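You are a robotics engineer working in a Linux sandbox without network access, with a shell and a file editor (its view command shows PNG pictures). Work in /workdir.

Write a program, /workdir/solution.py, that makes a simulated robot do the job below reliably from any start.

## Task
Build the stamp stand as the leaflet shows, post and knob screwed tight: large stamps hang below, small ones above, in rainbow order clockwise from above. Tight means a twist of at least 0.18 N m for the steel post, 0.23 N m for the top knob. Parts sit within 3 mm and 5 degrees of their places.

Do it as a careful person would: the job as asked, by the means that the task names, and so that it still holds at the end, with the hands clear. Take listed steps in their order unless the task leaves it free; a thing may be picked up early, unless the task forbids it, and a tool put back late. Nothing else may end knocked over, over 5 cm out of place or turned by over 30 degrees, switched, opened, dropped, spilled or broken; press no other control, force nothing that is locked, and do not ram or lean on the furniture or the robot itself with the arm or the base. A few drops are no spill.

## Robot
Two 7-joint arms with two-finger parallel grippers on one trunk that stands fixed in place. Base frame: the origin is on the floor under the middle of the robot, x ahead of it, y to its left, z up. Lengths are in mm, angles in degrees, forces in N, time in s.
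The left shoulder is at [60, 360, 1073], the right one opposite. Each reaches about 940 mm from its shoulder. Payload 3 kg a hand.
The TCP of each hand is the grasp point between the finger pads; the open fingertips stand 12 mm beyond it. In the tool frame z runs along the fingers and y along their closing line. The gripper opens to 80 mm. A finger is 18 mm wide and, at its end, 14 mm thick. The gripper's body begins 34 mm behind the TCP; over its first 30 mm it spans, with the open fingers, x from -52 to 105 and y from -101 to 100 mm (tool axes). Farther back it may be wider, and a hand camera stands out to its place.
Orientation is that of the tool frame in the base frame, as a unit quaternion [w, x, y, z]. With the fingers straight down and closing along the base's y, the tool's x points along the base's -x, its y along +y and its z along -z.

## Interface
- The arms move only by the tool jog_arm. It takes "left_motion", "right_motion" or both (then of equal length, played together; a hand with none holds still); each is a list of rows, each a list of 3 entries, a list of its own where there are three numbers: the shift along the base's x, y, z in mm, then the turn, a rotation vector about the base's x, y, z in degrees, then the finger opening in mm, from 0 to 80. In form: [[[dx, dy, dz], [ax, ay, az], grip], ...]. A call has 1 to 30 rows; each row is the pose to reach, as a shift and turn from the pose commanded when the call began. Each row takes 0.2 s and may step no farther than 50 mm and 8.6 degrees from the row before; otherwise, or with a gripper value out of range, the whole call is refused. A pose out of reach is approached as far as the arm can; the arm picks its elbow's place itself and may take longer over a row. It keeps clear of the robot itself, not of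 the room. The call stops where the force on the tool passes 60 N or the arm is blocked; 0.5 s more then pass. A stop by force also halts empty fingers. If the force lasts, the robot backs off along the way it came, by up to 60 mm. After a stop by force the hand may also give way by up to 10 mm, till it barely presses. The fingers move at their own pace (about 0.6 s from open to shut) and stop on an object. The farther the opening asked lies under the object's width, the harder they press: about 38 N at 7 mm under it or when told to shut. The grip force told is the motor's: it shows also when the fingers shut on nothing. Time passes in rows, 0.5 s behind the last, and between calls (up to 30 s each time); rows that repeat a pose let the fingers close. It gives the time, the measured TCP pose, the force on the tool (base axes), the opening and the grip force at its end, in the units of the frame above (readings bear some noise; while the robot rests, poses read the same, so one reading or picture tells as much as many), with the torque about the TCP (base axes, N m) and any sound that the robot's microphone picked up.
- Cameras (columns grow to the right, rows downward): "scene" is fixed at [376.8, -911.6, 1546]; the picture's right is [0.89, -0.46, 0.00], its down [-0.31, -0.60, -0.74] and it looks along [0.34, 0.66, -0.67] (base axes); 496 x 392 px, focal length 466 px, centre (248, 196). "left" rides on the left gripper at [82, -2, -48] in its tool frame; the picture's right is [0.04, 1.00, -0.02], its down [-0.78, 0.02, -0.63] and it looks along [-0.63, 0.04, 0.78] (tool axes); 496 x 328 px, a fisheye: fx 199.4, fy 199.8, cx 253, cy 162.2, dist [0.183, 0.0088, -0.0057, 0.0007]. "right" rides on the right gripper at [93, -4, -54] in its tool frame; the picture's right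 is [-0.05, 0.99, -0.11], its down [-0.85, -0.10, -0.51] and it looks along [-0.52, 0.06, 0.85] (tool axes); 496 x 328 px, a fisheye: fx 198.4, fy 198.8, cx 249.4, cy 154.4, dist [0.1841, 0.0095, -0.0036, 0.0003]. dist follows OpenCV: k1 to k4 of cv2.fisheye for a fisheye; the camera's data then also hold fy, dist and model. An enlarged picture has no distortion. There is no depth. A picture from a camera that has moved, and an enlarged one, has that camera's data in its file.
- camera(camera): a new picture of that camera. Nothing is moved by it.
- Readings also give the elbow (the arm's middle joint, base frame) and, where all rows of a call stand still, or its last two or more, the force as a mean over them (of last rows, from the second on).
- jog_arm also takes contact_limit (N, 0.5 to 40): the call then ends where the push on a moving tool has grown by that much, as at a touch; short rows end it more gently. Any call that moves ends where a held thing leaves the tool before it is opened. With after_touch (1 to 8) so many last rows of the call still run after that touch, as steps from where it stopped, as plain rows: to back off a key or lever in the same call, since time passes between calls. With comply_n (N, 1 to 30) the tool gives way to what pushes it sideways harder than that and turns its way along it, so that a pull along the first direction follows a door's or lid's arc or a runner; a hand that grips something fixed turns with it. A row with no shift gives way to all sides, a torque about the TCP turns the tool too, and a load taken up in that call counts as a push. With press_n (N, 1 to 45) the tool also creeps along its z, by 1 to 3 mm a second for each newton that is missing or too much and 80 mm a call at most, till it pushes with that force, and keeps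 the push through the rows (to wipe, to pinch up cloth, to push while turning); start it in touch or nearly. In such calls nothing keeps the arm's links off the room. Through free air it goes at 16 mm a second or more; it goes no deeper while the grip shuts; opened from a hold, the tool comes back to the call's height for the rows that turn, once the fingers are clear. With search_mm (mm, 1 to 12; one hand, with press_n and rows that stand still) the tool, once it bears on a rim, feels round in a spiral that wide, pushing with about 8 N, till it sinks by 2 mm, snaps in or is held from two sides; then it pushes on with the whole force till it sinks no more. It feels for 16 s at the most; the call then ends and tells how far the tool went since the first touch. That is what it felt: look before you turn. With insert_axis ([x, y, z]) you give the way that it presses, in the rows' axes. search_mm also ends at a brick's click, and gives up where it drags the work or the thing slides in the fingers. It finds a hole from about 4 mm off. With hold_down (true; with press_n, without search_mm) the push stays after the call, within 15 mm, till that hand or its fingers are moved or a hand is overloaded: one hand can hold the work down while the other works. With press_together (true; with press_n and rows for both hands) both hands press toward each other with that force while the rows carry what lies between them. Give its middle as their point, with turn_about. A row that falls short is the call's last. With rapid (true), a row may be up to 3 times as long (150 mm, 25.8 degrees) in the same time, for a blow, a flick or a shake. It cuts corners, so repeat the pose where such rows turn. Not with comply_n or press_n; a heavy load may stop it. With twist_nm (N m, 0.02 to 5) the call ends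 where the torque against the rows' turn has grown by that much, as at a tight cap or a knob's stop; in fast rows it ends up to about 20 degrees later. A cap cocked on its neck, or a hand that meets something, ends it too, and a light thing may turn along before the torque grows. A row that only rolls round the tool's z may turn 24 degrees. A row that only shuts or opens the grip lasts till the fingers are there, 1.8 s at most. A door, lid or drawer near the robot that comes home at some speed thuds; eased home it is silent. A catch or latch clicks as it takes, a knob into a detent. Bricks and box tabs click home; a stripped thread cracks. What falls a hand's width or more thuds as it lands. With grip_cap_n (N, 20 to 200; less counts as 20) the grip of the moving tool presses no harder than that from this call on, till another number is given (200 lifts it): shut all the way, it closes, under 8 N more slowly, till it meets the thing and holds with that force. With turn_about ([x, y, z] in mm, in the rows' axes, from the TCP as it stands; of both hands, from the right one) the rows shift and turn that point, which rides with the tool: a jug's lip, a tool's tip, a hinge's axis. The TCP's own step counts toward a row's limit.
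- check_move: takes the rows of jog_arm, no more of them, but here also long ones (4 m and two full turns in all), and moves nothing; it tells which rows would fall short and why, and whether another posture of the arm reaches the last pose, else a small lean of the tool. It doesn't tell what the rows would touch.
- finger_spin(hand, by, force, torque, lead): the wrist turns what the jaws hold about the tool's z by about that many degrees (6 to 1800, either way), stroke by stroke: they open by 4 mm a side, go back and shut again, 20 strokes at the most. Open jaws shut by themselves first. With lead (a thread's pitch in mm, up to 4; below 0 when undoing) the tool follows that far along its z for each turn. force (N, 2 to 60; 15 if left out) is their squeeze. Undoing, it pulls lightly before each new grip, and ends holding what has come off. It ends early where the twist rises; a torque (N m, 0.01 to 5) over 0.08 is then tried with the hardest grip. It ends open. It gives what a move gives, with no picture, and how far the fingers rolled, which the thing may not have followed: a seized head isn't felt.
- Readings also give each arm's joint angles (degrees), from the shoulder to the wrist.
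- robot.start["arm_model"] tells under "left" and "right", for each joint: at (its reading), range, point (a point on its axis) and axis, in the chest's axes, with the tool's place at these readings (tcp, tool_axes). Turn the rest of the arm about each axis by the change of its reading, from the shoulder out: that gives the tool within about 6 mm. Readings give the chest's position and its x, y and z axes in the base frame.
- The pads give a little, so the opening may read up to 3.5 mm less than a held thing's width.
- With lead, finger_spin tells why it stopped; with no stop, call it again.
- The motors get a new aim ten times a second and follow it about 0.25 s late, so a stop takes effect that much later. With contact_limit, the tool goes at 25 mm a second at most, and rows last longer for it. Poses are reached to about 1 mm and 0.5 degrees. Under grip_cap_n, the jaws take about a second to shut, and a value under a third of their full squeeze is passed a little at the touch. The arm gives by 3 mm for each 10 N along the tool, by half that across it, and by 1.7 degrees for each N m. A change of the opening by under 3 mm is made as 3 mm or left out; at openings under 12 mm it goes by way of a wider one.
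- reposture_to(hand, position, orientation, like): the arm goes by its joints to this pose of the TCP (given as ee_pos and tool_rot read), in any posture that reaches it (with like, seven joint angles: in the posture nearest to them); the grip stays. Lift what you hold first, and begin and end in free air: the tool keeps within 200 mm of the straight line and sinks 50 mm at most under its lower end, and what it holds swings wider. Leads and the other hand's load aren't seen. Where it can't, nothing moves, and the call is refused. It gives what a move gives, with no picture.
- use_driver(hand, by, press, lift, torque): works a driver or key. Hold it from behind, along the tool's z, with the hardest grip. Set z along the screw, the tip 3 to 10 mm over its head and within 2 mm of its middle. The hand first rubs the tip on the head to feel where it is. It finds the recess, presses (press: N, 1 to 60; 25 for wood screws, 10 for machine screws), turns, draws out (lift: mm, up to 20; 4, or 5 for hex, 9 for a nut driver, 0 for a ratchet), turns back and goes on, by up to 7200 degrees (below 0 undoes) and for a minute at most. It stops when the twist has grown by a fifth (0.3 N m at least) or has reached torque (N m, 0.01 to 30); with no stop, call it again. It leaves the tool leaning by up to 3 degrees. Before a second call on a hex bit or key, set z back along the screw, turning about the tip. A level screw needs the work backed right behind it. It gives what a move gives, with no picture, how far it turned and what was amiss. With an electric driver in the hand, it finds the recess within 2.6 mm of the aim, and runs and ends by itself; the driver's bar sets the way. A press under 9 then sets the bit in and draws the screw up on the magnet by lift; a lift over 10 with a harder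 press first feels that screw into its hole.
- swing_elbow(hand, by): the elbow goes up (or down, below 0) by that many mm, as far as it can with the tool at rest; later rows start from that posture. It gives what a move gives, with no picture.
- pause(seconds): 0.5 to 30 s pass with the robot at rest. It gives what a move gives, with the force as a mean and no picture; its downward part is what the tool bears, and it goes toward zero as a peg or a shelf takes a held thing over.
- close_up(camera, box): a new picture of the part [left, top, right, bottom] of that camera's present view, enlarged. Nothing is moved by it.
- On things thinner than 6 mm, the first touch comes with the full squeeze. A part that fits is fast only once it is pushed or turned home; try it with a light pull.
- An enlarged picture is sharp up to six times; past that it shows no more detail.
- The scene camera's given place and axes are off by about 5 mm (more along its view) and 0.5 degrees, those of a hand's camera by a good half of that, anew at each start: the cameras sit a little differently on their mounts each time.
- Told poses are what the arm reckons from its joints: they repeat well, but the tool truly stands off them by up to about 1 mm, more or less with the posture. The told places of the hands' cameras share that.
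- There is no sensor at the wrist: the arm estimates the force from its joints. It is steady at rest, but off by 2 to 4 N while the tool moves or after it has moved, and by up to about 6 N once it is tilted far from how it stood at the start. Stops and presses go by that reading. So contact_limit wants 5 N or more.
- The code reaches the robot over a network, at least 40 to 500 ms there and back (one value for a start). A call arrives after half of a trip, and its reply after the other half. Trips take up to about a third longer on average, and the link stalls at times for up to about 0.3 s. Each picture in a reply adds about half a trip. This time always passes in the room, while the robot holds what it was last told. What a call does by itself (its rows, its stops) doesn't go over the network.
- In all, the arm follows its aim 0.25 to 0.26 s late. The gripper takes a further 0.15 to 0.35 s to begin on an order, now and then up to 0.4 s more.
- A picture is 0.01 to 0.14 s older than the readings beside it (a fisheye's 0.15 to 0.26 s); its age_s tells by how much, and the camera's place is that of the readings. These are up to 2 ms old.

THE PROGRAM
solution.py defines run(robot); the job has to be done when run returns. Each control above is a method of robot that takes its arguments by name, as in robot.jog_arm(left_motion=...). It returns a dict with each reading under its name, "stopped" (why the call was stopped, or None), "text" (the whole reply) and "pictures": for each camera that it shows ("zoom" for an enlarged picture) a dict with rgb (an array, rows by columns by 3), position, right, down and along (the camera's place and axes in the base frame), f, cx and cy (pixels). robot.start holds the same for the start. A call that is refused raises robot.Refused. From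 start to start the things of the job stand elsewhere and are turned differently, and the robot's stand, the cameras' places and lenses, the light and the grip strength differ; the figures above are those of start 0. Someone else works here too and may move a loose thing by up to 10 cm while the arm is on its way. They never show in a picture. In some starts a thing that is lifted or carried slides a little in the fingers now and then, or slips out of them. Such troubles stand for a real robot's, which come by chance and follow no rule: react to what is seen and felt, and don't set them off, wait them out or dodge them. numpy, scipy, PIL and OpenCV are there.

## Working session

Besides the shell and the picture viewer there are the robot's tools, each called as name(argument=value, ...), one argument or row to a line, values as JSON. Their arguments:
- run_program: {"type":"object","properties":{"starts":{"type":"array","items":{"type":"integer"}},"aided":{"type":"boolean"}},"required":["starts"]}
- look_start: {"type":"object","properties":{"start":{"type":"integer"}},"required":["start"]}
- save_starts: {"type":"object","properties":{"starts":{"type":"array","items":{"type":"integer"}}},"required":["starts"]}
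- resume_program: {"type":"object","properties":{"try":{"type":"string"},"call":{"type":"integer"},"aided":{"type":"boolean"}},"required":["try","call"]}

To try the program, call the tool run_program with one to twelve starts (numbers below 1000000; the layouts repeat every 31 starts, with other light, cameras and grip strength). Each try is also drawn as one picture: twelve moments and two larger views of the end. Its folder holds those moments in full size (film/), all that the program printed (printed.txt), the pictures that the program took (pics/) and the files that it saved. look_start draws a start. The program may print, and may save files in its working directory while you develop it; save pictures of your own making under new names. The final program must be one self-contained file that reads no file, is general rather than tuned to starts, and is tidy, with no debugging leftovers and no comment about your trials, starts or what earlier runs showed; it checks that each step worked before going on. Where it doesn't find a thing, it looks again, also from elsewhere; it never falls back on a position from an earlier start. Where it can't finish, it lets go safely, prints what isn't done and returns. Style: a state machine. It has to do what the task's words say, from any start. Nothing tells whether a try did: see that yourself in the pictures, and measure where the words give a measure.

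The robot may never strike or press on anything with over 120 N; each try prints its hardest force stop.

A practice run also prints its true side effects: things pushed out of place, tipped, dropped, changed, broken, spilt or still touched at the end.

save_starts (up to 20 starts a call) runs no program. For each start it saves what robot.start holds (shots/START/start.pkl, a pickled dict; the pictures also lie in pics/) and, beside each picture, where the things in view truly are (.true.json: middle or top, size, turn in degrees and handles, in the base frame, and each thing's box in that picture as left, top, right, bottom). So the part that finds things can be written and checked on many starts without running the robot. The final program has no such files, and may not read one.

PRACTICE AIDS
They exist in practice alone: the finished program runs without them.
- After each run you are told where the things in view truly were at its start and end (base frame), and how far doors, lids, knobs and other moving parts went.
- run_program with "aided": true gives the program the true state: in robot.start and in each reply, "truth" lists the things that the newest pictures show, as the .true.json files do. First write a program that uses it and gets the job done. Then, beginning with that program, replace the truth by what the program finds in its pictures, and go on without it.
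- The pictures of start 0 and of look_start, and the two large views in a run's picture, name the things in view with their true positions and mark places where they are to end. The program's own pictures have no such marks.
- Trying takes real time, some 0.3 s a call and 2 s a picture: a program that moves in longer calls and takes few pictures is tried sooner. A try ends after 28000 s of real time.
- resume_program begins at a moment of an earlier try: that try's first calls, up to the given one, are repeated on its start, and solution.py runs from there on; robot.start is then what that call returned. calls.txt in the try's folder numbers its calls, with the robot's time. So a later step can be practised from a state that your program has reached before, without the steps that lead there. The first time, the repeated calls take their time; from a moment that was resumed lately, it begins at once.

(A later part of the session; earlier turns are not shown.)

```bash
cd /workdir/dev && sed -n 331,640p g_job.py
```

```text
        if self.hold is not None:
            return self.deliver
        if not scene.complete:
            return self.search
        top = scene.stand[-1].kind
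        for self.part in (part for part in scene.stand[1:] if part.kind == top):
            if top in SCREWED and self.part not in self.tight:
                return self.screw
            if not scene.sits_well(self.part) and self.adjustments[self.part] < MOST_ADJUSTMENTS:
                return self.adjust
        if top in OTHER_SIZE and top not in self.inspected and all(part.kind != top for part in scene.loose):
            return self.inspect
        if not scene.loose:
            return self.finish
        if top == "foot" and not planner.reaches_stand():
            return self.plan_relay([scene.foot])
        step = min(map(step_of, scene.loose))
        for part in (part for part in scene.loose if step_of(part) > step and part not in self.moved_early):
            if part.upright and norm(part.origin - scene.foot.origin) < 260 and not planner.is_handy(part) and planner.any_grasps(part):
                return self.plan_relay([part])
        grasps = {part: planner.grasps(part) for part in scene.loose if step_of(part) == step}
        self.stand_turn, self.grasp = planner.next_move(grasps)
        if self.grasp is None:
            return self.plan_relay(list(grasps))
        self.part, self.relay, self.stand_shift = self.grasp.part, False, 0 * Z
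        return self.move_stand if self.stand_turn else self.fetch

    def plan_relay(self, parts):
        """Gets ready to move one of the parts to a handier place, or something that is in their way."""
        self.grasp = self.planner.clearing_move(parts)
        if self.grasp is None:
            self.stand_turn, self.stand_shift = 0.0, self.planner.stand_shift(parts)
            if self.stand_shift is not None:
                return self.move_stand
            self.misses[parts[0]] += 1
            self.look_around(parts[0].centre, SEARCH_ROLLS[self.misses[parts[0]] % len(SEARCH_ROLLS)])
            raise Trouble(f"the {parts[0]} can't be gripped")
        self.part, self.relay = self.grasp.part, True
        return self.fetch

    def fetch(self):
        """Picks the chosen part up. A disc will hide the stand, so the stand is measured first."""
        part, arm = self.part, self.use(self.grasp.arm)
        if "disc" in part.kind and not self.relay:
            self.sight_stud()
        self.take(self.grasp)
        self.carry(part)
        self.way_out = [shifted(arm.T, lift_of(part, arm.T))]
        self.back_out()
        if "disc" in part.kind or not part.upright:
            self.look()
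        return self.deliver

    def sight_stud(self):
        stud = self.scene.mounted(STUD_OF[self.part.kind]).point(STUD_TOP)
        T = pose(stud + 40 * Z, tool_axes(self.arm.azimuth(stud)))
        self.travel(shifted(T, T[:3, 0] * max(0.0, 1.1 * (self.arm.stretch(T) - EASY_STRETCH))))
        self.look(*self.stand_ball())

    def deliver(self):
        """Decides where the held part goes: to its place if the hand can take it there, else back to the desk."""
        if not self.scene.stand_known:
            self.look_around(self.scene.foot.origin, 0)
        if self.relay or not self.scene.stand_known:
            return self.set_down
        cost, self.spin = self.planner.placings(self.arm, self.part, self.hold, self.scene.place_of(self.part))[0]
        if not np.isfinite(cost):
            return self.set_down
        return self.hang if self.part.colour else self.mount

    def set_down(self):
        """Sets the held part down on a free spot of the desk."""
        arm, part = self.arm, self.part
        place, spin = self.planner.resting_place(arm, part, self.hold)
        above, down = self.planner.way_in(part, place, self.hold, spin, on_desk=True)
        self.travel(above, down)
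        self.way_out = [above]
        if not arm.creep(shifted(down, 3 * Z), limit=6.0):
            arm.creep(shifted(down, -4 * Z), step=1.5, limit=5.0)
        self.scene.put(part, self.scene.loose)
        self.moved_early.add(part)
        self.release()
        part.T = pose([*part.origin[:2], place[2, 3]], turn(Z * spin) @ place[:3, :3])
        self.look(part.centre, part.radius + 70)
        return self.choose

    def mount(self):
        """Lowers a disc, the post or the knob over its stud."""
        arm, part = self.arm, self.part
        way = self.line_up()
        if way is None:
            return self.deliver
        above, seat = way
        sunk = above[2, 3] - STUD_GAP - LEAST_SINK.get(part.kind, 3.0)
        lowest, highest = (seat[2, 3], sunk) if part.kind in SCREWED else (seat[2, 3] - 3, seat[2, 3] + 3)
        self.way_out = [above]
        if not arm.creep(shifted(above, (6 - STUD_GAP) * Z), limit=6.0):
            arm.creep(shifted(seat, -4 * Z), step=2.5, limit=6.0)
        for feel_for_hole in (True, False, False):
            if feel_for_hole and arm.T[2, 3] > sunk - 1:
                arm.play([arm.T] * 4, press_n=8.0, search_mm=5.0, insert_axis=[0.0, 0.0, -1.0])
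            elif not highest <= arm.T[2, 3] < sunk:
                break
            arm.creep(shifted(arm.T, Z * (seat[2, 3] - 4 - arm.T[2, 3])), step=2.5, limit=6.0)
        if not lowest < arm.T[2, 3] < highest:
            raise self.miss("didn't go onto its stud")
        move_together(self.scene.stand, pose((arm.T - seat)[:3, 3] * [1, 1, 0]))
        if part.kind in SCREWED:
            self.scene.put(part, self.scene.stand)
            self.wound = 0.0
            return self.screw
        self.release()
        return self.check

    def hang(self):
        """Slides a stamp's neck into its slot and lowers its head onto the disc."""
        arm = self.arm
        way = self.line_up()
        if way is None:
            return self.deliver
        _, entry, over, seat = way
        out = self.scene.place_of(self.part)[:3, 0]
        self.way_out = [arm.T]
        if arm.creep(entry, shifted(entry, -out * (self.part.radius + 4))):
            raise self.miss("met something before its slot")
        self.way_out = [entry] + self.way_out
        if arm.creep(over, shifted(seat, 0.3 * Z), step=4.0, limit=8.0) and norm((arm.T - seat)[:2, 3]) > 2.5:
            raise self.miss("didn't slide into its slot")
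        self.release()
        return self.check

    def check(self):
        """Measures where the part that was just let go has come to rest."""
        scene, part = self.scene, self.part
        view = self.look(*self.stand_ball(), beside=[part]) if part.colour else self.look(beside=[part])
        if not scene.find_on_stand(part, view):
            scene.put(part, scene.missing)
            raise Trouble(f"the {part} isn't on the stand")
        scene.put(part, scene.stand)
        return self.choose

    def adjust(self):
        """Takes a part that is on the stand but off its place, and moves it there."""
        scene, part = self.scene, self.part
        self.adjustments[part] += 1
        grasps = self.planner.grasps(part)
        if not grasps:
            return self.choose
        self.take(min(grasps, key=lambda grasp: grasp.cost - 5 * (grasp.arm is self.arm)))
        self.carry(part)
        if "disc" in part.kind:
            self.look()
        shift, angle = scene.off_place(self.held()[0])
        start, goal = self.arm.T, turned(shifted(self.arm.T, -shift * [1, 1, 0]), -angle * Z)
        self.arm.creep(shifted(start, 3 * Z), shifted(goal, 3 * Z), goal, step=2.0)
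        self.release()
        return self.check

    def screw(self):
        """Gets a hold of the post or the knob, which stands on its stud, with the tool along its axis."""
        part, scene, hold = self.part, self.scene, self.hold
        if hold is None:
            self.take(self.top_grasp(part, STROKE))
            return self.run_down
        if angle_between(hold[:3, 2], -Z) < 3 and norm(hold[:3, 3] - Z * grasp_height(part, 0)) < 3:
            part.T, self.hold = pose(self.arm.T[:3, 3] - Z * hold[2, 3]), None
            return self.run_down
        self.release()
        part.T = pose([*scene.place_of(part)[:2, 3], part.origin[2]])
        return self.screw

    def run_down(self):
        """Makes one stroke down the thread. Pressing on the part keeps the foot from turning along.

        The knob goes slowly near the end, since a late stop would turn the post and the small disc along.
        """
        if self.roll_left() < 30:
            self.regrip()
        gently = self.part.kind == "knob" and self.turns_left() < 2.5
        angle, snug = self.stroke(self.roll_left(), 3.0 if gently else 12.0, 6.0, twist_nm=PROOF_TWIST if gently else SNUG_TWIST)
        self.wound += angle
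        return self.tighten if snug or self.turns_left() < -4 else self.run_down

    def tighten(self):
        """Tries with a fresh grip whether the part bears more than the twist asked for, at once and without turning."""
        part = self.part
        self.regrip()
        overdue = self.turns_left() < -4
        angle, firm = self.stroke(30.0, 1.5, 9.0 if overdue else 6.0, twist_nm=PROOF_TWIST)
        self.wound += angle
        if overdue and not firm:
            raise Trouble(f"the {part} doesn't get tight")
        if not firm or angle > 6:
            return self.tighten if firm else self.run_down
        if self.turns_left() > 2:
            self.wound += self.stroke(self.roll_left() - STROKE, 6.0, 0.0)[0]
            raise Trouble(f"the {part} binds on its thread")
        return self.bed_in if part.kind == "post" else self.let_go

    def bed_in(self):
        """Keeps a firm twist on the post for a while, so that it doesn't give when the knob is tightened on it."""
        self.stroke(72.0, 0.3, 12.0)
        return self.let_go

    def let_go(self):
        """Lets go of the tight post or knob."""
        part, scene = self.part, self.scene
        self.release()
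        part.T = scene.place_of(part)
        self.tight.add(part)
        return self.remeasure

    def move_stand(self):
        """Takes the stand's weight by its top, and turns empty slots to the front or shifts it aside."""
        scene = self.scene
        self.part = scene.mounted("knob") or scene.mounted("post")
        self.take(self.top_grasp(self.part, self.stand_turn, self.stand_shift))
        arm, start, hoist = self.arm, self.arm.T, 0.0
        while hoist < MOST_HOIST and arm.T[2, 3] < start[2, 3] + 1:
            arm.play([shifted(arm.T, 3 * Z)])
            hoist += 3
        if self.stand_turn:
            self.stroke(self.stand_turn, 8.0, 0.0)
        else:
            arm.play(arm.through([shifted(arm.T, self.stand_shift)], step=6.0))
        arm.play(arm.through([shifted(arm.T, -hoist * Z)], step=2.0))
        motion = arm.T @ inverse(start)
        move_together(scene.stand, turned(pose((arm.T - start)[:3, 3] * [1, 1, 0]), Z * bearing(motion[:3, 0]), arm.T[:3, 3]))
        self.release()
        return self.remeasure

    def remeasure(self):
        """Finds out anew how the stand is turned, after the hand has twisted it."""
        self.scene.stand_known = False
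        self.look_at_stand(np.clip(-self.arm.side * self.arm.roll(self.arm.T), -60, 100))
        return self.choose

    def inspect(self):
        """Looks at the stand from three sides once a tier is full, to see that every stamp still hangs in its slot."""
        scene = self.scene
        top, stamps = scene.stand[-1].kind, [part for part in scene.stand if part.colour]
        expected, found = set(), set()
        for roll in (140, 30, -80):
            try:
                view = self.look_at_stand(roll)
            except NoWay:
                continue
            if not scene.stand_known:
                return self.choose
            shown = {stamp for stamp in stamps if Outline(stamp, view, scene.known).share > 0.35} - found
            expected |= shown
            found |= {stamp for stamp in shown if scene.find_on_stand(stamp, view)}
        for self.part in expected - found:
            scene.put(self.part, scene.missing)
            raise Trouble(f"the {self.part} has left its slot")
        self.inspected.add(top)
        return self.choose

    # ------------------------------------------------------------ states: trouble and the end

    def recover(self):
        """Gets the hand back into free air after a trouble and finds out what it still holds."""
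        arm = self.arm
        if not self.calibrated or self.scene.area is None:
            self.false_starts += 1
            return self.survey
        if isinstance(self.trouble, Bump):
            self.scene.stand_known = False
        if self.hold is not None and (arm.lost_hold or arm.gap < 3):
            self.part.T, self.hold = arm.T @ self.hold, None
            self.scene.put(self.part, self.scene.missing)
            self.way_out = [shifted(arm.T, LIFT * Z)] * bool(self.way_out)
        if self.hold is None and arm.opening == 0:
            arm.grip(max(arm.gap, self.part.grip_width) + SPARE_OPENING)
        self.back_out()
        self.look()
        return self.choose

    def finish(self):
        """Lets go of what is held, takes the hands away and says what isn't done."""
        steps = [self.back_out, self.set_down] if self.hold is not None else [self.release] if self.arm.opening == 0 else []
        steps += [functools.partial(self.park, arm) for arm in self.arms if self.planner]
        for step in steps:
            with contextlib.suppress(Trouble, self.robot.Refused):
                step()
        undone = self.undone()
        print(f"Not done: {'; '.join(undone)}." if undone else "The stamp stand is built.")
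        return None

    def undone(self):
        scene = self.scene
        if scene is None or scene.area is None:
            return ["the whole stand"]
        absent = scene.loose + scene.missing + self.held()
        return ([f"the {part} isn't on the stand" for part in absent]
                + [f"the {part} isn't tight" for part in scene.stand if part.kind in SCREWED and part not in self.tight]
                + [f"the {part} is off its place" for part in scene.stand[1:] if not scene.sits_well(part, 3.0, 5.0)])


def run(robot):
    Job(robot).run()
```

```bash
cd /workdir/dev && cat f_plan.py
```

```text
# ---------------------------------------------------------------- planning

HAND_BOXES = (
    ((-22, -103, -60), (22, 103, -33)),
    ((-33, -103, -106), (33, 103, -55)),
    ((-54, -19, -84), (-28, 19, -43)),
    ((25, -20, -104), (80, 20, -66)),
    ((-50, -92, -160), (50, 92, -104)),
    ((-62, -62, -270), (62, 62, -160)),
)
GRASP_TILTS = {"stamp": (0, 8, 15, 22, 30, 38, 45, -15, -25, -35, -45, -55), "disc": (0, 10, 20, -12, -22, -32, -42),
               "other": (0, 12, 24, 38, 46, 54, -15, -30, -42, -52)}
LYING_TILTS, MAKESHIFT_TILTS, MAKESHIFT_SKEWS = (-48, -43), (-58, -48, -35, -20, 0, 15), (0, 14, -14, 28, -28)
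HOVER, LIFT, SLOT_LIFT, LINE_UP_LIFT, STUD_GAP, SPARE_OPENING = 60.0, 40.0, 12.0, 55.0, 18.0, 13.0
ELBOW_SWIVELS = (0, -65, 65)  # the arm picks its elbow's place; the first one must be clear, the others had better be
EASY_COST = 16.0
LEAST_ROOM, SURE_ROOM, AMPLE_ROOM, TRAVEL_ROOM = 2.5, 6.0, 12.0, 16.0

Grasp = collections.namedtuple("Grasp", "cost part arm tilt T width")


def fingertip_depth(tilt):
    return 12 * np.cos(np.radians(tilt)) + 9 * abs(np.sin(np.radians(tilt)))


def grasp_height(part, tilt):
    """How far above its lower end an upright part is gripped."""
    if part.colour:
        return HEAD_UNDER * part.scale + 2.5 + fingertip_depth(tilt)
    if "disc" in part.kind:
        return PLATE * part.scale + 1.8 + fingertip_depth(tilt)
    return KNOB_UNDER * part.scale + 8 if part.kind == "knob" else STUD_TOP * part.scale - 30


def hover_over(T):
    return shifted(T, -HOVER * T[:3, 2])


def lift_of(part, T):
    """The shift that lifts a part which is gripped with the tool at T."""
    return LIFT * Z if part.upright else -HOVER * T[:3, 2]


def way_to_grip(part, T):
    return [hover_over(T), shifted(T, -T[:3, 2] * HOVER / 3), shifted(T, lift_of(part, T) * 0.8), T]


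def slides_freely(part, shift, points):
    """Whether the part can be shifted past the points. Those that it already touches don't count."""
    points = points[(part.distance(points) > 3) & (norm(points - part.centre) < 250)]
    return not any((part.distance(points - share * shift) < 1).any() for share in (0.25, 0.5, 0.75, 1.0))


def cheapest(grasps):
    return sorted((grasp for grasp in grasps if np.isfinite(grasp.cost)), key=lambda grasp: grasp.cost)


class Planner:
    """Chooses grasps and ways that the arms can reach and that keep them clear of everything."""

    def __init__(self, scene, arms, least_room=LEAST_ROOM):
        self.scene, self.arms, self.least_room = scene, arms, least_room
        self.banned, self.blocked = [], None

    def room(self, arm, T, points, opening, held=None):
        """The least distance from the arm, and from what it holds (in the tool frame), to the points."""
        camera = arm.mount[:3, 3] - 11 * arm.mount[:3, 2]
        boxes = np.array([*HAND_BOXES, (camera - 19, camera + 19), *finger_boxes(min(opening, FULL_OPENING))], float)
        middles, halves = boxes.mean(1), (boxes[:, 1] - boxes[:, 0]) / 2
        lowest = T[2, 3] + middles @ T[2, :3] - halves @ abs(T[2, :3])
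        room = min(30.0, lowest[:len(HAND_BOXES) + 1].min() - self.scene.desk)
        local = (points - T[:3, 3]) @ T[:3, :3]
        local = local[(abs(local[:, 0]) < 150) & (abs(local[:, 1]) < 130)]
        near = np.asfortranarray(local[local[:, 2] < 40])
        if len(near):
            room = min(room, np.sqrt((np.maximum(abs(near.T - middles[..., None]) - halves[..., None], 0) ** 2).sum(1).min()))
        if held is not None and len(local):
            room = min(room, held.distance(local).min())
        wrist_height = T[2, 3] - WRIST_BACK * T[2, 2] - 1.3 * WRIST_ASIDE * norm(T[:2, 2])
        tall = points[points[:, 2] > wrist_height - LIMB_RADIUS - 40]
        tall = tall[norm(tall - arm.shoulder) < arm.stretch(T) + 2 * LIMB_RADIUS]
        if len(tall):
            usual, *swung = (cdist(balls, tall).min() - LIMB_RADIUS for balls in arm.forearm(T, ELBOW_SWIVELS))
            room = min(room, usual, max(min(swung), self.least_room + 0.5))
        return room

    def cost(self, arm, poses, points, opening, held=None):
        """How awkward a run through the poses is; infinite if it can't be done."""
        last = poses[-1]
        if not all(arm.reaches(T) for T in poses) or any(
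                arm is other and norm(T[:3, 3] - last[:3, 3]) < 15 and norm(turn_vector(T[:3, :3].T @ last[:3, :3])) < 16
                for other, T in self.banned):
            return np.inf
        room = np.inf
        for T in poses[::-1]:
            room = min(room, self.room(arm, T, points, opening, held))
            if room < self.least_room:
                return np.inf
        return (max(0.0, AMPLE_ROOM - room) + np.interp(arm.stretch(last), (630, EASY_STRETCH, MOST_STRETCH), (0, 4, 9))
                + 0.05 * angle_between(last[:3, 2], -Z) + 0.02 * abs(arm.roll(last)))

    def grasp(self, part, arm, tilt, T, width, points, extra=0.0):
        return Grasp(extra + self.cost(arm, way_to_grip(part, T), points, width + SPARE_OPENING), part, arm, tilt, T, width)

    def grasps(self, part):
        """The grasps with which the part can be stood upright: the best for each arm and each tilt of the tool."""
        points = self.scene.obstacles_near(part, part.origin, part in self.scene.stand[1:])
        if not part.upright:
            slant = 90 - angle_between(part.axis, Z)
            tilts = [*LYING_TILTS, *np.arange(LYING_TILTS[-1] + 7, LYING_TILTS[-1] + slant + 1, 7)]
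            return self.lying_grasps(part, points, GRIP_PIECE[part.kind], tilts, (0,))
        return cheapest(self.upright_grasps(part, points, 0.0))

    def upright_grasps(self, part, points, short):
        """Grasps of a standing part, with the fingers stopping `short` of its axis."""
        tilts = GRASP_TILTS.get(part.kind.split()[-1], GRASP_TILTS["other"]) if slides_freely(part, LIFT * Z, points) else ()
        lean = turn(swing(Z, part.axis))
        for tilt, arm in itertools.product(tilts, self.arms):
            point = part.origin + part.axis * grasp_height(part, tilt)
            if arm.stretch(pose(point, tool_axes(arm.azimuth(point), abs(tilt)))) < MOST_STRETCH + short:
                poses = (pose(point - np.copysign(short, tilt) * heading(yaw), lean @ tool_axes(yaw, tilt))
                         for yaw in arm.azimuth(point) + np.arange(0, 360, 12))
                yield from cheapest(self.grasp(part, arm, tilt, T, part.grip_width, points, short) for T in poses)[:1]

    def lying_grasps(self, part, points, piece, tilts, skews):
        """Grasps of one piece of a fallen part, or of its two ends, with the tool's yaw off its axis by the skews."""
        _, radius, low, high = (None, part.height / 2, 0.0, part.height) if piece is None else part.cylinders()[piece]
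        own = surface_points(part.kind) * part.scale
        around = np.concatenate([points, apply(part.T, own[(own[:, 2] < low - 1) | (own[:, 2] > high + 1)])])
        found = []
        for arm, tilt, skew, gap in itertools.product(self.arms, tilts, skews, (2.0, 7.5)):
            point = part.origin + part.axis * (low + high) / 2
            point[2] = max(point[2], self.scene.desk + gap + fingertip_depth(tilt))
            T = pose(point, tool_axes(bearing(part.axis) + skew, tilt))
            found.append(self.grasp(part, arm, tilt, T, 2 * radius, around, gap + 0.25 * abs(wrap(skew, 180))))
        return [grasp for grasp in cheapest(found) if slides_freely(part, lift_of(part, grasp.T), points)]

    def any_grasps(self, part):
        """The grasps of the part, or else those with which it can at least be laid somewhere else."""
        grasps, points = self.grasps(part), self.scene.obstacles_near(part, part.origin, False)
        if part.upright:
            return grasps or cheapest(grasp for short in (4.0, 7.5) for grasp in self.upright_grasps(part, points, short))
        skews = [end + skew for end in (0, 180) for skew in MAKESHIFT_SKEWS]
        ways = [(0, skews), (GRIP_PIECE[part.kind], skews)] + [(None, (90, -90))] * bool(part.height < FULL_OPENING - 2)
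        return grasps or cheapest(grasp for piece, skews in ways for grasp in self.lying_grasps(part, points, piece, MAKESHIFT_TILTS, skews))

    def is_handy(self, part):
        """Whether the part can be gripped as it lies, or where it stands when its turn has come."""
        if part.kind == "foot" or not part.upright:
            return part.upright or bool(self.grasps(part))
        later = Planner(self.scene.cleared(part), self.arms, SURE_ROOM)
        return any(later.upright_grasps(part, later.scene.obstacles_near(part, part.origin, False), 0.0))

    def way_in(self, part, place, hold, spin, on_desk=False):
        """The tool's poses that bring a held part to a place, turned by `spin` about the upright."""
        if on_desk:
            offsets = [LIFT * Z, 0 * Z]
        elif part.colour:
            out = place[:3, 0] * (SEAT_DEPTH * part.scale + part.radius + 11)
            offsets = [out + LINE_UP_LIFT * Z, out + SLOT_LIFT * Z, SLOT_LIFT * Z, 0 * Z]
        else:
            offsets = [(self.scene.mounted(STUD_OF[part.kind]).point(STUD_TOP)[2] + STUD_GAP - place[2, 3]) * Z, 0 * Z]
        return [shifted(turned(place, Z * spin, part.at(place).centre), offset) @ inverse(hold) for offset in offsets]

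    def placings(self, arm, part, hold, place, on_desk=False):
        """The cost and the spin of each way to bring a held part to a place and draw back, the best first."""
        points, options = self.scene.obstacles_near(part, place[:3, 3], not on_desk), []
        opening = (arm.gap if on_desk else part.grip_width) + SPARE_OPENING
        for spin in range(0, 360, 60 if part.kind == "small disc" and not on_desk else 12):
            way = self.way_in(part, place, hold, spin, on_desk)
            cost = self.cost(arm, way, points, opening, part.at(hold))
            if np.isfinite(cost) and np.isinf(self.cost(arm, [hover_over(way[-1])], points, opening)):
                cost = np.inf
            if part.colour and not on_desk:
                cost += 0.02 * abs(wrap(bearing(way[-1][:3, 0]) - bearing(place[:3, 0])))
            options.append((cost, spin))
        return sorted(options)

    def best_direct(self, grasps, place):
        """The grasp with which one hand best takes a part all the way to a place, and what that costs
        on top of the part's easiest grasp."""
        best = np.inf, None
        for grasp in grasps:
            cost = grasp.cost - grasps[0].cost + 10 * (grasp.tilt != 0 and grasp.part.kind in SCREWED)
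            if cost < best[0] - 2:
                cost += self.placings(grasp.arm, grasp.part, inverse(grasp.T) @ grasp.part.T, place)[0][0]
                if cost < best[0]:
                    best = cost, grasp
        return best

    def next_move(self, grasps):
        """How far to turn the stand first, if at all, and the grasp to go on with; None if there is none."""
        def options(angle):
            motion = turned(pose(), -angle * Z, self.scene.foot.origin)
            found = [self.best_direct(choice, motion @ self.scene.place_of(part)) for part, choice in grasps.items()]
            return sorted(found, key=lambda option: option[0])

        now = options(0)
        if now[0][0] < EASY_COST or not next(iter(grasps)).colour:
            return 0, now[0][1]
        turns = {angle: options(angle) for angle in range(30, 271, 30)}
        angle = min(turns, key=lambda angle: sum(min(cost, 2.5 * EASY_COST) for cost, _ in turns[angle]))
        return (angle, turns[angle][0][1]) if turns[angle][0][0] < now[0][0] - 4 else (0, now[0][1])

    def clearing_move(self, due):
        """A grasp for moving a part to a handier place: one that is due, or else one that is in the way of those."""
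        self.blocked = None
        for grasp in cheapest(grasp for part in due for grasp in self.any_grasps(part)):
            return grasp
        options, unhindered = [], Planner(self.scene.cleared(), self.arms)
        for wanted in (grasp for part in due for grasp in unhindered.any_grasps(part)[:12]):
            options.append(([other for other in self.scene.loose if other is not wanted.part and self.hinders(other, wanted)], wanted))
        for others, wanted in sorted(options, key=lambda option: len(option[0])):
            for grasp in cheapest(grasp for other in others for grasp in self.any_grasps(other)):
                self.blocked = wanted
                return grasp
        return None

    def stand_shift(self, due):
        """A shift of the whole stand over free desk, after which one of the parts can be got at; None if there is none."""
        scene = self.scene
        points, later = scene.obstacles(scene.stand), Planner(copy.copy(scene), self.arms, SURE_ROOM)
        for length, angle in itertools.product((50, 90, 130), range(0, 360, 20)) if scene.mounted("post") else ():
            shift = length * heading(angle)
            later.scene.stand = [part.at(shifted(part.T, shift)) for part in scene.stand]
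            if (scene.is_desk(scene.foot.origin + shift, scene.foot.radius) and self.reaches_stand(shift)
                    and all(slides_freely(part, shift * 1.1, points) for part in scene.stand) and later.clearing_move(due)):
                return shift
        return None

    def reaches_stand(self, shift=0 * Z):
        """Whether a hand can work from straight above at the top of the stand, before and after a shift."""
        top = pose(self.scene.foot.point(2 * STUD_TOP), DOWN)
        return any(max(arm.stretch(top), arm.stretch(shifted(top, shift))) < EASY_STRETCH + 10 for arm in self.arms)

    def hinders(self, part, grasp):
        points = apply(part.T, surface_points(part.kind) * part.scale)
        return any(self.room(grasp.arm, T, points, grasp.width + SPARE_OPENING) < SURE_ROOM for T in way_to_grip(grasp.part, grasp.T))

    def resting_places(self, arm, part, hold):
        """Free places and spins to set a held part down at, the nearest first and upright if it can be."""
        foot = self.scene.foot
        builder = min(self.arms, key=lambda other: norm(foot.origin - other.shoulder))
        for lean in (lean for lean in (0, 12, 20, 90, 97, 108) if angle_between(hold[:3, 2], -Z) < lean + 65):
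            spots, gaps = self.scene.free_spots(part, part.height / 2 + 22 if lean > 45 else part.radius + 12)
            far = norm((spots - builder.shoulder)[:, :2]) - (740 if part is foot else 690)
            way = norm((spots - part.centre)[:, :2])
            rating = way + 300 * (way < 35) + 6 * np.maximum(far, 0) + 4 * np.maximum(part.radius + 55 + lean / 2 - gaps, 0)
            resting = part.at(pose(rotation=turn(unit(swing(hold[:3, 2], -Z)) @ hold[:3, :3] * -lean)))
            tried = []
            for spot in spots[np.argsort(rating)]:
                if len(tried) < 60 and norm(spot - arm.shoulder) < 950 and all(norm(spot - other) > 30 for other in tried):
                    tried.append(spot)
                    place = shifted(resting.T, spot - [*resting.centre[:2], resting.lowest])
                    options = self.placings(arm, part, hold, place, on_desk=True)
                    yield from ((place, spin) for cost, spin in options[:None if lean > 45 else 1] if cost < EASY_COST + 4)

    def resting_place(self, arm, part, hold):
        """The first resting place where the part will be handy and in nobody's way, or else the first of all."""
        first = None
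        for place, spin in self.resting_places(arm, part, hold):
            there = part.at(self.way_in(part, place, hold, spin, on_desk=True)[-1] @ hold)
            if not (self.blocked and self.hinders(there, self.blocked)) and self.is_handy(there):
                return place, spin
            first = first or (place, spin)
        if first is None:
            raise Trouble(f"there is no place to set the {part} down")
        return first

    def route(self, arm, goal, held=None):
        """The stations of a clear way to the goal, as low over the desk as there is one; None if there is none."""
        points, start = self.scene.obstacles(), arm.T

        def room_at(T):
            over_desk = np.inf if held is None else held.at(T @ held.T).lowest - self.scene.desk
            return min(over_desk, self.room(arm, T, points, max(arm.gap, arm.opening), held))

        ends = [(T, room_at(T) - 1) for T in (start, goal)]

        def lack(*stations):
            """The share of the wanted room that is missing on the way. Less is wanted near a cramped end."""
            worst = 0.0
            for T in (T for a, b in zip(stations, stations[1:]) for T in arm.way(a, b, step=15.0, ramp=1)):
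                wanted = min(TRAVEL_ROOM, *(room + 0.15 * max(0.0, norm(T[:3, 3] - end[:3, 3]) - 40
                                            + 2 * norm(turn_vector(T[:3, :3].T @ end[:3, :3]))) for end, room in ends))
                worst = max(worst, (wanted - room_at(T)) / max(wanted, 1.0))
                if worst > 0.6 or not arm.reaches(T, 8.0):
                    return np.inf
            return worst

        def raised(T, height, back=0.0):
            T = shifted(T, Z * (height - T[2, 3]))
            return shifted(T, -heading(arm.azimuth(T[:3, 3])) * max(back, 1.1 * (arm.stretch(T) - EASY_STRETCH)))

        def step_aside(T):
            steps = [T, hover_over(T)] + [shifted(T, 30 * heading(a) + 20 * Z) for a in range(0, 360, 45)]
            best = min(steps, key=lambda step: lack(T, step, raised(step, step[2, 3] + 120)))
            return [] if best is T else [best]

        if lack(start, goal) == 0:
            return [goal]
        leaving, coming = [start, *step_aside(start)], [*step_aside(goal), goal]
        best = lack(start, goal), [goal]
        for rise, back in itertools.product(range(0, 330, 30), (0.0, 70.0)):
            height = max(leaving[-1][2, 3], coming[0][2, 3]) + rise
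            stations = [*leaving[1:], raised(leaving[-1], height, back), raised(coming[0], height, back), *coming]
            best = min(best, (lack(start, *stations), stations), key=lambda option: round(option[0], 1))
            if best[0] < 0.05:
                break
        return best[1] if np.isfinite(best[0]) else None
```

```bash
cd /workdir/dev && cat ed.py rp.py bf.py br.py fks && cat z_dev.py
```

```text
def sub(f,a,b,n=1):
    s=open(f).read(); assert s.count(a)==n,(f,a,s.count(a)); open(f,'w').write(s.replace(a,b))
def between(f,a,b,new):
    s=open(f).read(); assert s.count(a)==1,(f,a,s.count(a)); i=s.index(a); j=s.index(b,i+len(a)) if b else len(s); open(f,'w').write(s[:i]+new+s[j:])
"""replay of logged views"""
exec(open('/workdir/dev/vt.py').read().replace('__file__','"/workdir/dev/vt.py"'))
import types
_z=open('/workdir/dev/z_dev.py').read()
DV=types.SimpleNamespace(n=0,truth={})
exec(_z[_z.index('def plain'):_z.index('class Spy')]); exec(_z[_z.index('def tname'):_z.index('def patch')])
def rv(run,n):
    d=pickle.load(open(f'/workdir/runs/{run}/v_{n:04d}.pkl','rb')); p=dict(d['picture']); p['rgb']=cv2.imdecode(p['rgb'],1)
    v=View(p,d['tool'],d['mount'],d['gap'],d['white']); DV.truth=d['truth']; job=None
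    if d['state']:
        job=restore(types.SimpleNamespace(),d['state']); v.leaflet=job.scene.leaflet
    return job,v
def rs(run,n): return restore(types.SimpleNamespace(),pickle.load(open(f'/workdir/runs/{run}/st_{n:04d}.pkl','rb')))
def lines(run,word): return [(int(l.split()[0]),l.rstrip()) for l in open(f'/workdir/runs/{run}/log.txt') if word in l and l.split()[0].isdigit()]
def runs(pat): return sorted(os.path.basename(p) for p in glob.glob('/workdir/runs/'+pat))
def near(run,n): return max(int(f[-8:-4]) for f in glob.glob(f'/workdir/runs/{run}/v_*.pkl') if int(f[-8:-4])<=n)
exec(open('/workdir/dev/sv.py').read())
import time
R=survey_runs(); R=[r for r in R if len(sys.argv)<2 or r.split('start')[1] in sys.argv[1].split(',')]
for run in R:
    job,views=sv(run); sc=job.scene; truth=dict(DV.truth)
    sc.leaflet=refine_leaflet(pose([*sc.leaflet[:2,3],sc.desk],sc.leaflet[:3,:3]),views)
    new=Scene(sc.desk,sc.foot,[p for p in sc.loose if 'disc' in p.kind],sc.leaflet)
    for p in new.known:
        t=truth[tname(p)]; p.T=pose([*t['centre'][:2],sc.desk],turn(Z*(t['yaw']+30)))
    t0=time.time(); new.check_plates(views); new.look_for_missing(views); print(new.stand_known,[str(p) for p in new.doubtful],end=" "); print('==',run,'%.0fs'%(time.time()-t0),'missing',[str(p) for p in new.missing])
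    for p in new.loose:
        if 'disc' in p.kind: continue
        e=min([norm(p.centre-t['centre']) for n,t in truth.items() if (n.split()[0],n.split()[-1])==(tname(p).split()[0],tname(p).split()[-1])] or [-1])
        pv=[]
        for v in views:
            q=p.at(p.T); s=fit([q],[v],desk_freedoms(q),new.known,3.0); sh=Outline(p,v,new.known).share
            if sh>0.1: pv.append('(%.2f %.2f)'%(sh,s))
        good=sum(float(x[1:5])>.5 and float(x[6:10])>=.7 for x in pv)
        if e>5 or p.only_seen_from is not None or p.kind=="knob": print('  ','FALSE' if e>5 else '     ',p,'up' if p.upright else 'lying',p.origin.round(),'e %.0f joint %.2f'%(e,p.score),*pv)
"""single-view re-finding benchmark: br.py RUNPAT kind maxviews"""
exec(open('/workdir/dev/rp.py').read())
from multiprocessing import Pool
import time
kind=sys.argv[2]
def one(run):
    out=[]; fs=sorted(glob.glob(f'/workdir/runs/{run}/v_*')); np.random.default_rng(0).shuffle(fs)
    for f in fs:
        n=int(f[-8:-4]); job,v=rv(run,n)
        if not job or job.scene.area is None: continue
        sc=job.scene; others=sc.known+job.held()
        for p in [p for p in sc.loose if kind in p.kind]:
            t=DV.truth.get(tname(p)); c=np.array(t['centre']) if t else p.centre
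            if Outline(p,v,others).share<0.7 or v.pixels_per_mm(p.centre)<0.6 or len(out)>=int(sys.argv[3]): continue
            T=p.T; t0=time.time(); sc.missing=[]; sc.put(p,sc.missing); sc.look_for_missing([v],job.held())
            out.append((norm(p.centre-c) if p in sc.loose else -1,time.time()-t0,run[2:],n,str(p),'ppm %.1f'%v.pixels_per_mm(c),'up' if p.upright else 'lying')); p.T=T; sc.put(p,sc.loose)
    return out
with Pool(2) as P: R=sum(P.map(one,runs(sys.argv[1])),[])
e=np.array([r[0] for r in R]); print(kind,len(e),'ok',((e>=0)&(e<6)).sum(),'none',(e<0).sum(),'wrong',(e>=6).sum(),'time %.1f max %.1f'%(np.mean([r[1] for r in R]),max(r[1] for r in R)))
for r in [r for r in R if not 0<=r[0]<6][:14]: print('   %.0f'%r[0],*r[2:])
#!/bin/bash
# fks first count pdrop
export OMP_NUM_THREADS=1 OPENBLAS_NUM_THREADS=1; cd /workdir/dev; m=$(($1+$2/2))
python3 fk.py $1 $m $3 > /tmp/a.txt 2>&1 & python3 fk.py $m $(($1+$2)) $3 > /tmp/b.txt 2>&1; wait
cat /tmp/a.txt /tmp/b.txt | sed -E "s/, ![a-z]* arm didn't arrive \(held thing left tool\)( x[0-9]*)?//g" | grep -E 'FAIL|!|repost x|[^n] x[3-9]|x[0-9][0-9]|Error|File' | cut -c1-230; echo "ok: $(cat /tmp/a.txt /tmp/b.txt | grep -c ' ok ') of $2"


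# ================================================================ DEV LOGGING (not in the final file)
import pickle, time, traceback, types, base64, io
np.set_printoptions(precision=1, suppress=True, linewidth=200)
LOG = open('log.txt', 'w'); DV = types.SimpleNamespace(fit=0, n=0, t=0.0, truth={}, job=None, pic=0, depth=0)
def log(*a): print('%4d %5.0f' % (DV.n, DV.t), *a, file=LOG, flush=True)
def plain(job):
    sc = job.scene; ps = sc.stand + sc.loose + sc.missing
    if job.part is not None and job.part not in ps: ps = ps + [job.part]
    ix = lambda L: [ps.index(p) for p in L]
    return dict(parts=[dict(p.__dict__) for p in ps], groups={k: ix(getattr(sc, k)) for k in ('stand', 'loose', 'missing')},
                scene={k: v for k, v in sc.__dict__.items() if k not in ('stand', 'loose', 'missing')}, tight=ix(job.tight),
                arms=[dict(mount=a.mount, white=a.white, opening=a.opening, lens=a.lens) for a in job.arms], arm=job.arms.index(job.arm),
                readings={k: v for k, v in job.arm.readings.items() if k not in ('pictures', 'truth')}, hold=job.hold, relay=job.relay, more=dict(wound=job.wound, inspected=job.inspected, spin=job.spin),
                part=None if job.part is None else ps.index(job.part), n=DV.n)
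def restore(robot, d):
    robot.start = dict(d['readings'], pictures={h: a['lens'] for h, a in zip(HANDS, d['arms'])})
    job = Job(robot); ps = []
    for e in d['parts']:
        ps.append(Part(e['kind'], e['T'], e['scale'], e['colour'])); ps[-1].__dict__.update(e, hues=ps[-1].hues)
    sc = job.scene = Scene(d['scene']['desk'], ps[0], [], d['scene']['leaflet']); sc.__dict__.update(d['scene'])
    for k, v in d['groups'].items(): setattr(sc, k, [ps[i] for i in v])
    for a, e in zip(job.arms, d['arms']): a.__dict__.update(e); job.measures[a] = (sc.desk, ps[0].scale)
    job.planner = Planner(sc, job.arms); job.tight = {ps[i] for i in d['tight']}; job.arm = job.arms[d['arm']]
    job.hold, job.relay, job.part = d['hold'], d['relay'], None if d['part'] is None else ps[d['part']]; DV.n = d['n']; job.__dict__.update(d.get('more', {}))
    return job
class Spy:
    def __init__(s, robot): s.r = robot; s.start = robot.start; s.Refused = robot.Refused
    def __getattr__(s, name):
        def f(**kw):
            DV.n += 1; r = getattr(s.r, name)(**kw); DV.t = r.get('time', DV.t)
            for t in r.get('truth') or []: DV.truth[t['name']] = t
            h = 'left' if 'left_motion' in kw else kw.get('hand', 'right')
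            if name == 'check_move' and 'every row' not in r['text']: log('   CHECK', r['text'][:400].replace('\n', ' '), DV.job.arm.readings[h + '_joint angles'])
            if name in ('jog_arm', 'reposture_to'):
                o = {k: v for k, v in kw.items() if 'motion' not in k}
                extra = [l for l in r['text'].split('\n') if not l.startswith(('time', 'left', 'right', 'chest', 'stopped'))]
                log('    .' if not (r['stopped'] or extra) else '    !', h[0], len(kw.get(h + '_motion', [])), *o.items(), r[h + '_ee_pos'], 'F', r[h + '_ft_force'], 'Mz', r[h + '_moment'][2], 'gap', r[h + '_finger_gap'], r[h + '_grasp_force'], 'q', np.round(r[h + '_joint angles']).astype(int), (r['stopped'] or '')[:90], ' '.join(extra)[:250])
            if name == 'close_up': DV.last = r['pictures']['zoom']
            return r
        return f
def tname(p): return {'foot': 'stamp stand foot', 'post': 'steel post', 'knob': 'top knob'}.get(p.kind, str(p).replace(' disc', ' slotted disc'))
def terr(p):
    t = DV.truth.get(tname(p))
    return '' if not t else f"err {p.centre - t['centre']} tilt {t['tilt']} yaw {t['yaw']}" + (f" dyaw {wrap(p.yaw - t['yaw'] - 30, 60):.1f}" if 'disc' in p.kind else '')
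def patch(owner, name, after=None, before=None):
    old = getattr(owner, name) if owner else globals()[name]
    def new(*a, **k):
        if before: before(*a, **k)
        t = time.process_time(); r = old(*a, **k); DV.cpu = time.process_time() - t
        if after: after(r, *a, **k)
        return r
    new.__name__ = name
    setattr(owner, name, new) if owner else globals().__setitem__(name, new)
def state(name):
    old = getattr(Job, name)
    def new(job):
        if name in ('choose', 'deliver', 'screw', 'recover') and job.scene: pickle.dump(plain(job), open(f'st_{DV.n:04d}.pkl', 'wb'))
        log(name.upper(), job.part, job.arm.hand)
        if DV.n > STOP_CALL or DV.t > STOP_TIME or (name == 'choose' and job.hold is None and len(job.scene.stand) >= STOP_STAND and job.scene.stand[-1].kind not in SCREWED): return None
        try: return old(job)
        except (Trouble, job.robot.Refused) as e: log('  TROUBLE', repr(e)); raise
    new.__name__ = name; setattr(Job, name, new)
for _n in 'survey calibrate take_stock search sort_out choose fetch deliver set_down mount hang check adjust screw run_down tighten bed_in let_go move_stand remeasure inspect recover finish'.split(): state(_n)
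def _look(view, arm, *a, **k):
    job = DV.job; DV.pic = DV.n
    p = dict(DV.last); p['rgb'] = cv2.imencode('.png', np.ascontiguousarray(p['rgb']))[1]
    d = plain(job) if job.scene else None
    if d:
        for e in d['arms']: e['lens'] = {**e['lens'], 'rgb': None}
    pickle.dump(dict(picture=p, tool=view.tool, mount=view.mount, gap=view.gap, white=arm.white, state=d, truth=dict(DV.truth)), open(f'v_{DV.n:04d}.pkl', 'wb'))
patch(Arm, 'look', _look)
patch(Scene, 'fit_stand', lambda r, sc, lead, T, view, *a: log('  stand', lead, r, '%.2f' % DV.fit, 'el %.2f' % unit(view.T[:3, 3] - lead.origin)[2], 'moved', lead.origin - T[:3, 3], '%.1f' % wrap(lead.yaw - bearing(T[:3, 0])), terr(lead)))
patch(Scene, 'follow_lower_tier', lambda r, sc, v: log('  lower', '%.1f' % sc.off_place(sc.lead)[1], terr(sc.mounted('large disc'))))
patch(None, 'fit', lambda r, *a, **k: setattr(DV, 'fit', r))
patch(None, 'fit_mount', lambda r, p, vs, *a: log('  calib', p, '%.2f scale %.4f' % (r, p.scale), p.origin, terr(p)))
patch(None, 'measure_hold', lambda r, p, hold, view, *a: log('  hold', p, '%.2f' % DV.fit, 'tcp shift', apply(r @ inverse(hold), 0 * Z), 'rot', turn_vector(r[:3, :3] @ hold[:3, :3].T), terr(p.at(view.tool @ r))))
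def _on(r, sc, p, *a):
    sh, ang = sc.off_place(p); pl = sc.place_of(p); s = ''
    c = DV.truth.get(tname(sc.mounted(CARRIER[p.kind][0]))); t = DV.truth.get(tname(p))
    if c and t and p.colour:
        d = np.subtract(t['centre'], c['centre']); rr = norm(d[:2]); s = 'TRUE r %+.1f t %+.1f' % (rr - (sc.mounted(CARRIER[p.kind][0]).radius - SEAT_DEPTH * p.scale), rr * np.radians(wrap(bearing(d) - c['yaw'] - 30, 60)))
    log('  placed', p, r, '%.2f' % DV.fit, 'off', sh @ pl[:3, :3], '%.1f' % ang, s, terr(p))
patch(Scene, 'find_on_stand', _on)
patch(Scene, 'put', None, lambda sc, p, g=None: (g is sc.missing or p in sc.missing and sc.area is not None) and log('  LOST' if g is sc.missing else '  FOUND', p, '%.2f' % DV.fit, p.only_seen_from is not None, p.origin, p.axis, terr(p)))
patch(Planner, 'next_move', lambda r, pl, g: log('  plan turn', r[0], r[1] and (str(r[1].part), r[1].arm.hand, r[1].tilt, round(r[1].arm.roll(r[1].T)), round(r[1].cost, 1)), 'cpu %.1f' % DV.cpu))
def _stroke(r, job, *a, **k):
    s = ''
    if DV.truth and TRUTH_LOOKS:
        job.robot.camera(camera=job.arm.hand); s = [(n.split()[0][:2], DV.truth[n]['centre'], DV.truth[n]['yaw']) for n in ('stamp stand foot', 'large slotted disc', 'steel post', 'small slotted disc') if n in DV.truth]
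    log('  stroke', np.round(a), k, '-> %.0f' % r[0], r[1], s)
patch(Job, 'stroke', _stroke)
patch(Job, 'confirm', lambda r, job, p: log('  confirmed', p, p in job.scene.loose, terr(p)))
patch(Job, 'line_up', lambda r, job, *a: log('  way', r and [T[:3, 3] for T in r]))
STOP_CALL, STOP_STAND, TRUTH_LOOKS, RESUME, FIRST = 2500, 99, False, None, 'choose'
STOP_TIME = 1300
def run(robot):
    spy = Spy(robot)
    for t in robot.start.get('truth') or []: DV.truth[t['name']] = t
    try:
        if RESUME:
            job = DV.job = restore(spy, pickle.loads(base64.b64decode(RESUME))); job.survey = getattr(job, FIRST)
        else: job = DV.job = Job(spy)
        job.run()
    except Exception: log('CRASH', traceback.format_exc()); print('CRASH')
    log('END cpu %.0f' % time.process_time())
```

```bash
cd /workdir/dev && cat a_shapes.py
```

```text
"""Builds the stamp stand: large disc, post, large stamps, small disc, knob, small stamps.

The parts are found by fitting their outlines to pictures from the hand cameras. Every move is
checked against a model of the arm and of the things on the desk. A state machine goes through
the leaflet's steps and checks each one before it begins the next.

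Lengths are in mm, angles in degrees, forces in N. Poses are 4 x 4 matrices in the base frame.
"""
import collections
import contextlib
import copy
import functools
import itertools

import cv2
import numpy as np
from scipy import ndimage, optimize
from scipy.spatial import cKDTree
from scipy.spatial.distance import cdist
from scipy.spatial.transform import Rotation

HANDS = ("left", "right")
RAINBOW = ("red", "orange", "yellow", "green", "blue", "purple")
WARM, GREENISH, COLD = (-50.0, 90.0), (90.0, 185.0), (185.0, 310.0)
HUE_FAMILY = dict(zip(RAINBOW, (WARM, WARM, WARM, GREENISH, COLD, COLD)))
USUAL_HUE = dict(zip(RAINBOW, (-5.0, 24.0, 50.0, 137.0, 226.0, 264.0)))
X, Y, Z = np.eye(3)


# ---------------------------------------------------------------- geometry

def norm(v):
    return np.sqrt(np.einsum("...i,...i", v, v))


def unit(v):
    return v / np.maximum(norm(v), 1e-9)[..., None]


def wrap(angle, period=360.0):
    return (angle + period / 2) % period - period / 2


def bearing(v):
    return np.degrees(np.arctan2(v[..., 1], v[..., 0]))


def heading(angle):
    a = np.radians(angle)
    return np.stack([np.cos(a), np.sin(a), 0 * a], -1)


def angle_between(a, b):
    return np.degrees(np.arccos(np.clip((unit(a) * unit(b)).sum(-1), -1, 1)))


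def turn(vector):
    return Rotation.from_rotvec(vector, degrees=True).as_matrix()


def turn_vector(matrix):
    return Rotation.from_matrix(matrix).as_rotvec(degrees=True)


def swing(a, b):
    """The smallest turn, as a rotation vector, that takes direction a to direction b."""
    return unit(np.cross(a, b) + 1e-9 * X) * angle_between(a, b)


def pose(position=(0, 0, 0), rotation=None):
    T = np.eye(4)
    T[:3, 3] = position
    if rotation is not None:
        T[:3, :3] = rotation
    return T


def inverse(T):
    return np.linalg.inv(T)


def apply(T, points):
    return points @ T[:3, :3].T + T[:3, 3]


def shifted(T, shift):
    return pose(T[:3, 3] + shift, T[:3, :3])


def turned(T, vector, about=None):
    """The pose T turned by a rotation vector about a point (its own origin if none is given)."""
    R = turn(vector)
    about = T[:3, 3] if about is None else about
    return pose(about + R @ (T[:3, 3] - about), R @ T[:3, :3])


def sheet_points(corner, across, up, step):
    a, b = np.meshgrid(*(np.linspace(0, 1, int(norm(side) / step) + 2) for side in (across, up)))
    return corner + np.outer(a, across) + np.outer(b, up)


# ---------------------------------------------------------------- the parts
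# The kit's proportions at scale 1; the scale itself is measured. A part is a stack of convex
# pieces round its z axis, each with a material and a profile of (radius, height) points.

PLATE, HUB_TOP = 4.0, 16.0
SHOULDER, STUD_TOP = 81.3, 110.0
HEAD_UNDER, HEAD_TOP, HEAD_RADIUS = 50.0, 72.0, 11.15
KNOB_UNDER, KNOB_TOP, KNOB_RADIUS = 14.8, 28.9, 15.7
SEAT_DEPTH, SLOT_HALF, MOUTH_DEPTH, MOUTH_HALF = 21.6, 5.9, 6.0, 10.1
THREAD_PITCH = 1.25
BLOCK_HEIGHT, BLOCK_TOP = 12.0, sheet_points(-28 * X - 30 * Y, 106 * X, 60 * Y, 9.0)
LEAFLET_WIDTH, LEAFLET_LENGTH, LEAFLET_LEAN = 410.0, 297.0, 30.0


def cylinder(radius, low, high):
    return [(radius, low), (radius, high)]


def stamp_pieces(r):
    return [("wood", [(r - 0.8, 0.0), (r, 3.0), (r, 14.2), (r - 1.5, 16.0), (5.0, 20.0)]),
            ("paint", cylinder(4.28, 20.0, HEAD_UNDER)),
            ("paint", [(9.7, HEAD_UNDER), (HEAD_RADIUS, 50.9), (HEAD_RADIUS, 70.3), (9.8, HEAD_TOP)])]


def disc_pieces(r):
    return [("black", cylinder(r, 0.0, PLATE)), ("black", cylinder(15.0, PLATE, HUB_TOP))]


STUD = ("steel", [(3.95, SHOULDER), (3.95, 107.0), (2.3, STUD_TOP)])
SHAPES = {
    "foot": [("black", [(67.2, 0.0), (68.0, 1.0), (68.0, 7.9), (66.0, 10.6), (14.0, 16.0)]),
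             ("black", cylinder(10.9, 16.0, SHOULDER)),
             STUD],
    "post": [("steel", cylinder(12.3, 0.0, 17.6)),
             ("steel", cylinder(8.9, 17.6, 61.5)),
             ("steel", cylinder(12.3, 61.5, SHOULDER)),
             STUD],
    "knob": [("light", cylinder(10.0, 0.0, KNOB_UNDER)),
             ("black", [(KNOB_RADIUS, KNOB_UNDER), (KNOB_RADIUS, 27.0), (14.8, KNOB_TOP)])],
    "large disc": disc_pieces(84.0),
    "small disc": disc_pieces(70.0),
    "large stamp": stamp_pieces(18.0),
    "small stamp": stamp_pieces(12.0),
}
SCREWED, PLATES = ("post", "knob"), ("foot", "large disc", "small disc")
KEY_PIECE = {"foot": 0, "post": 2, "knob": 1, "large disc": 0, "small disc": 0, "large stamp": 2, "small stamp": 2}
GRIP_PIECE = {**KEY_PIECE, "foot": 1, "large disc": 1, "small disc": 1}


def disc_outline(radius):
    """Points on the rim and in the six slots of a disc, with the outward normal at each."""
    seat = radius - SEAT_DEPTH
    lip = np.array([np.sqrt(radius ** 2 - MOUTH_HALF ** 2), MOUTH_HALF, 0])
    throat = np.array([radius - MOUTH_DEPTH, SLOT_HALF, 0])
    half = [(seat * X + SLOT_HALF * heading(a), -heading(a)) for a in (165.0, 135.0, 105.0)]
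    half += [(x * X + SLOT_HALF * Y, -Y) for x in np.linspace(seat + 2, throat[0] - 1.5, 4)]
    half += [((lip + throat) / 2, unit(np.cross(lip - throat, Z)))]
    half += [(radius * heading(a), heading(a)) for a in np.linspace(bearing(lip) + 2, 28.5, 7)]
    half = np.array(half)
    slot = np.concatenate([half, half * [1, -1, 1]])
    whole = np.concatenate([slot @ turn(Z * 60 * k).T for k in range(6)])
    return whole[:, 0], whole[:, 1]


class Part:
    """One part of the kit, with the pose that it is believed to have.

    `score` tells how well its last fit went. `only_seen_from` is where the camera was, as long as
    the part has been seen from one side only.
    """

    def __init__(self, kind, T, scale, colour=None):
        self.kind, self.T, self.scale, self.colour = kind, T, scale, colour
        self.hues, self.hue = HUE_FAMILY.get(colour), USUAL_HUE.get(colour)
        self.score, self.only_seen_from = 0.0, None

    def __str__(self):
        return self.kind.replace(" ", f" {self.colour} ") if self.colour else self.kind

    def at(self, T):
        twin = copy.copy(self)
        twin.T = T
        return twin

    @property
    def origin(self):
        return self.T[:3, 3]

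    @property
    def axis(self):
        return self.T[:3, 2]

    @property
    def yaw(self):
        return bearing(self.T[:3, 0])

    @property
    def radius(self):
        return self.scale * max(r for _, profile in SHAPES[self.kind] for r, _ in profile)

    @property
    def height(self):
        return self.scale * SHAPES[self.kind][-1][1][-1][1]

    @property
    def centre(self):
        return self.origin + self.axis * self.height / 2

    def point(self, height):
        """The point on the axis at a height given in the kit's proportions."""
        return self.origin + self.axis * height * self.scale

    def cylinders(self):
        """The pieces as plain cylinders: material, radius, lower end, upper end."""
        pieces = []
        for material, profile in SHAPES[self.kind]:
            radius = max(r for r, _ in profile)
            heights = [h for r, h in profile if r > 0.5 * radius]
            pieces.append((material, radius * self.scale, heights[0] * self.scale, heights[-1] * self.scale))
        return pieces

    @property
    def grip_width(self):
        return 2 * self.cylinders()[GRIP_PIECE[self.kind]][1]

    @property
    def upright(self):
        return self.axis[2] > 0.9

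    @property
    def lowest(self):
        """The height of the part's lowest point."""
        up = self.axis[2]
        return self.origin[2] + min(min(low * up, high * up) - radius * np.sqrt(max(0.0, 1 - up * up))
                                    for _, radius, low, high in self.cylinders())

    def distance(self, points):
        """The distance of each point from the part, below zero inside it."""
        local = apply(inverse(self.T), points)
        gaps = np.array([(norm(local[..., :2]) - radius, abs(local[..., 2] - (low + high) / 2) - (high - low) / 2)
                         for _, radius, low, high in self.cylinders()])
        return (np.linalg.norm(np.maximum(gaps, 0), axis=1) + np.minimum(gaps.max(1), 0)).min(0)
```

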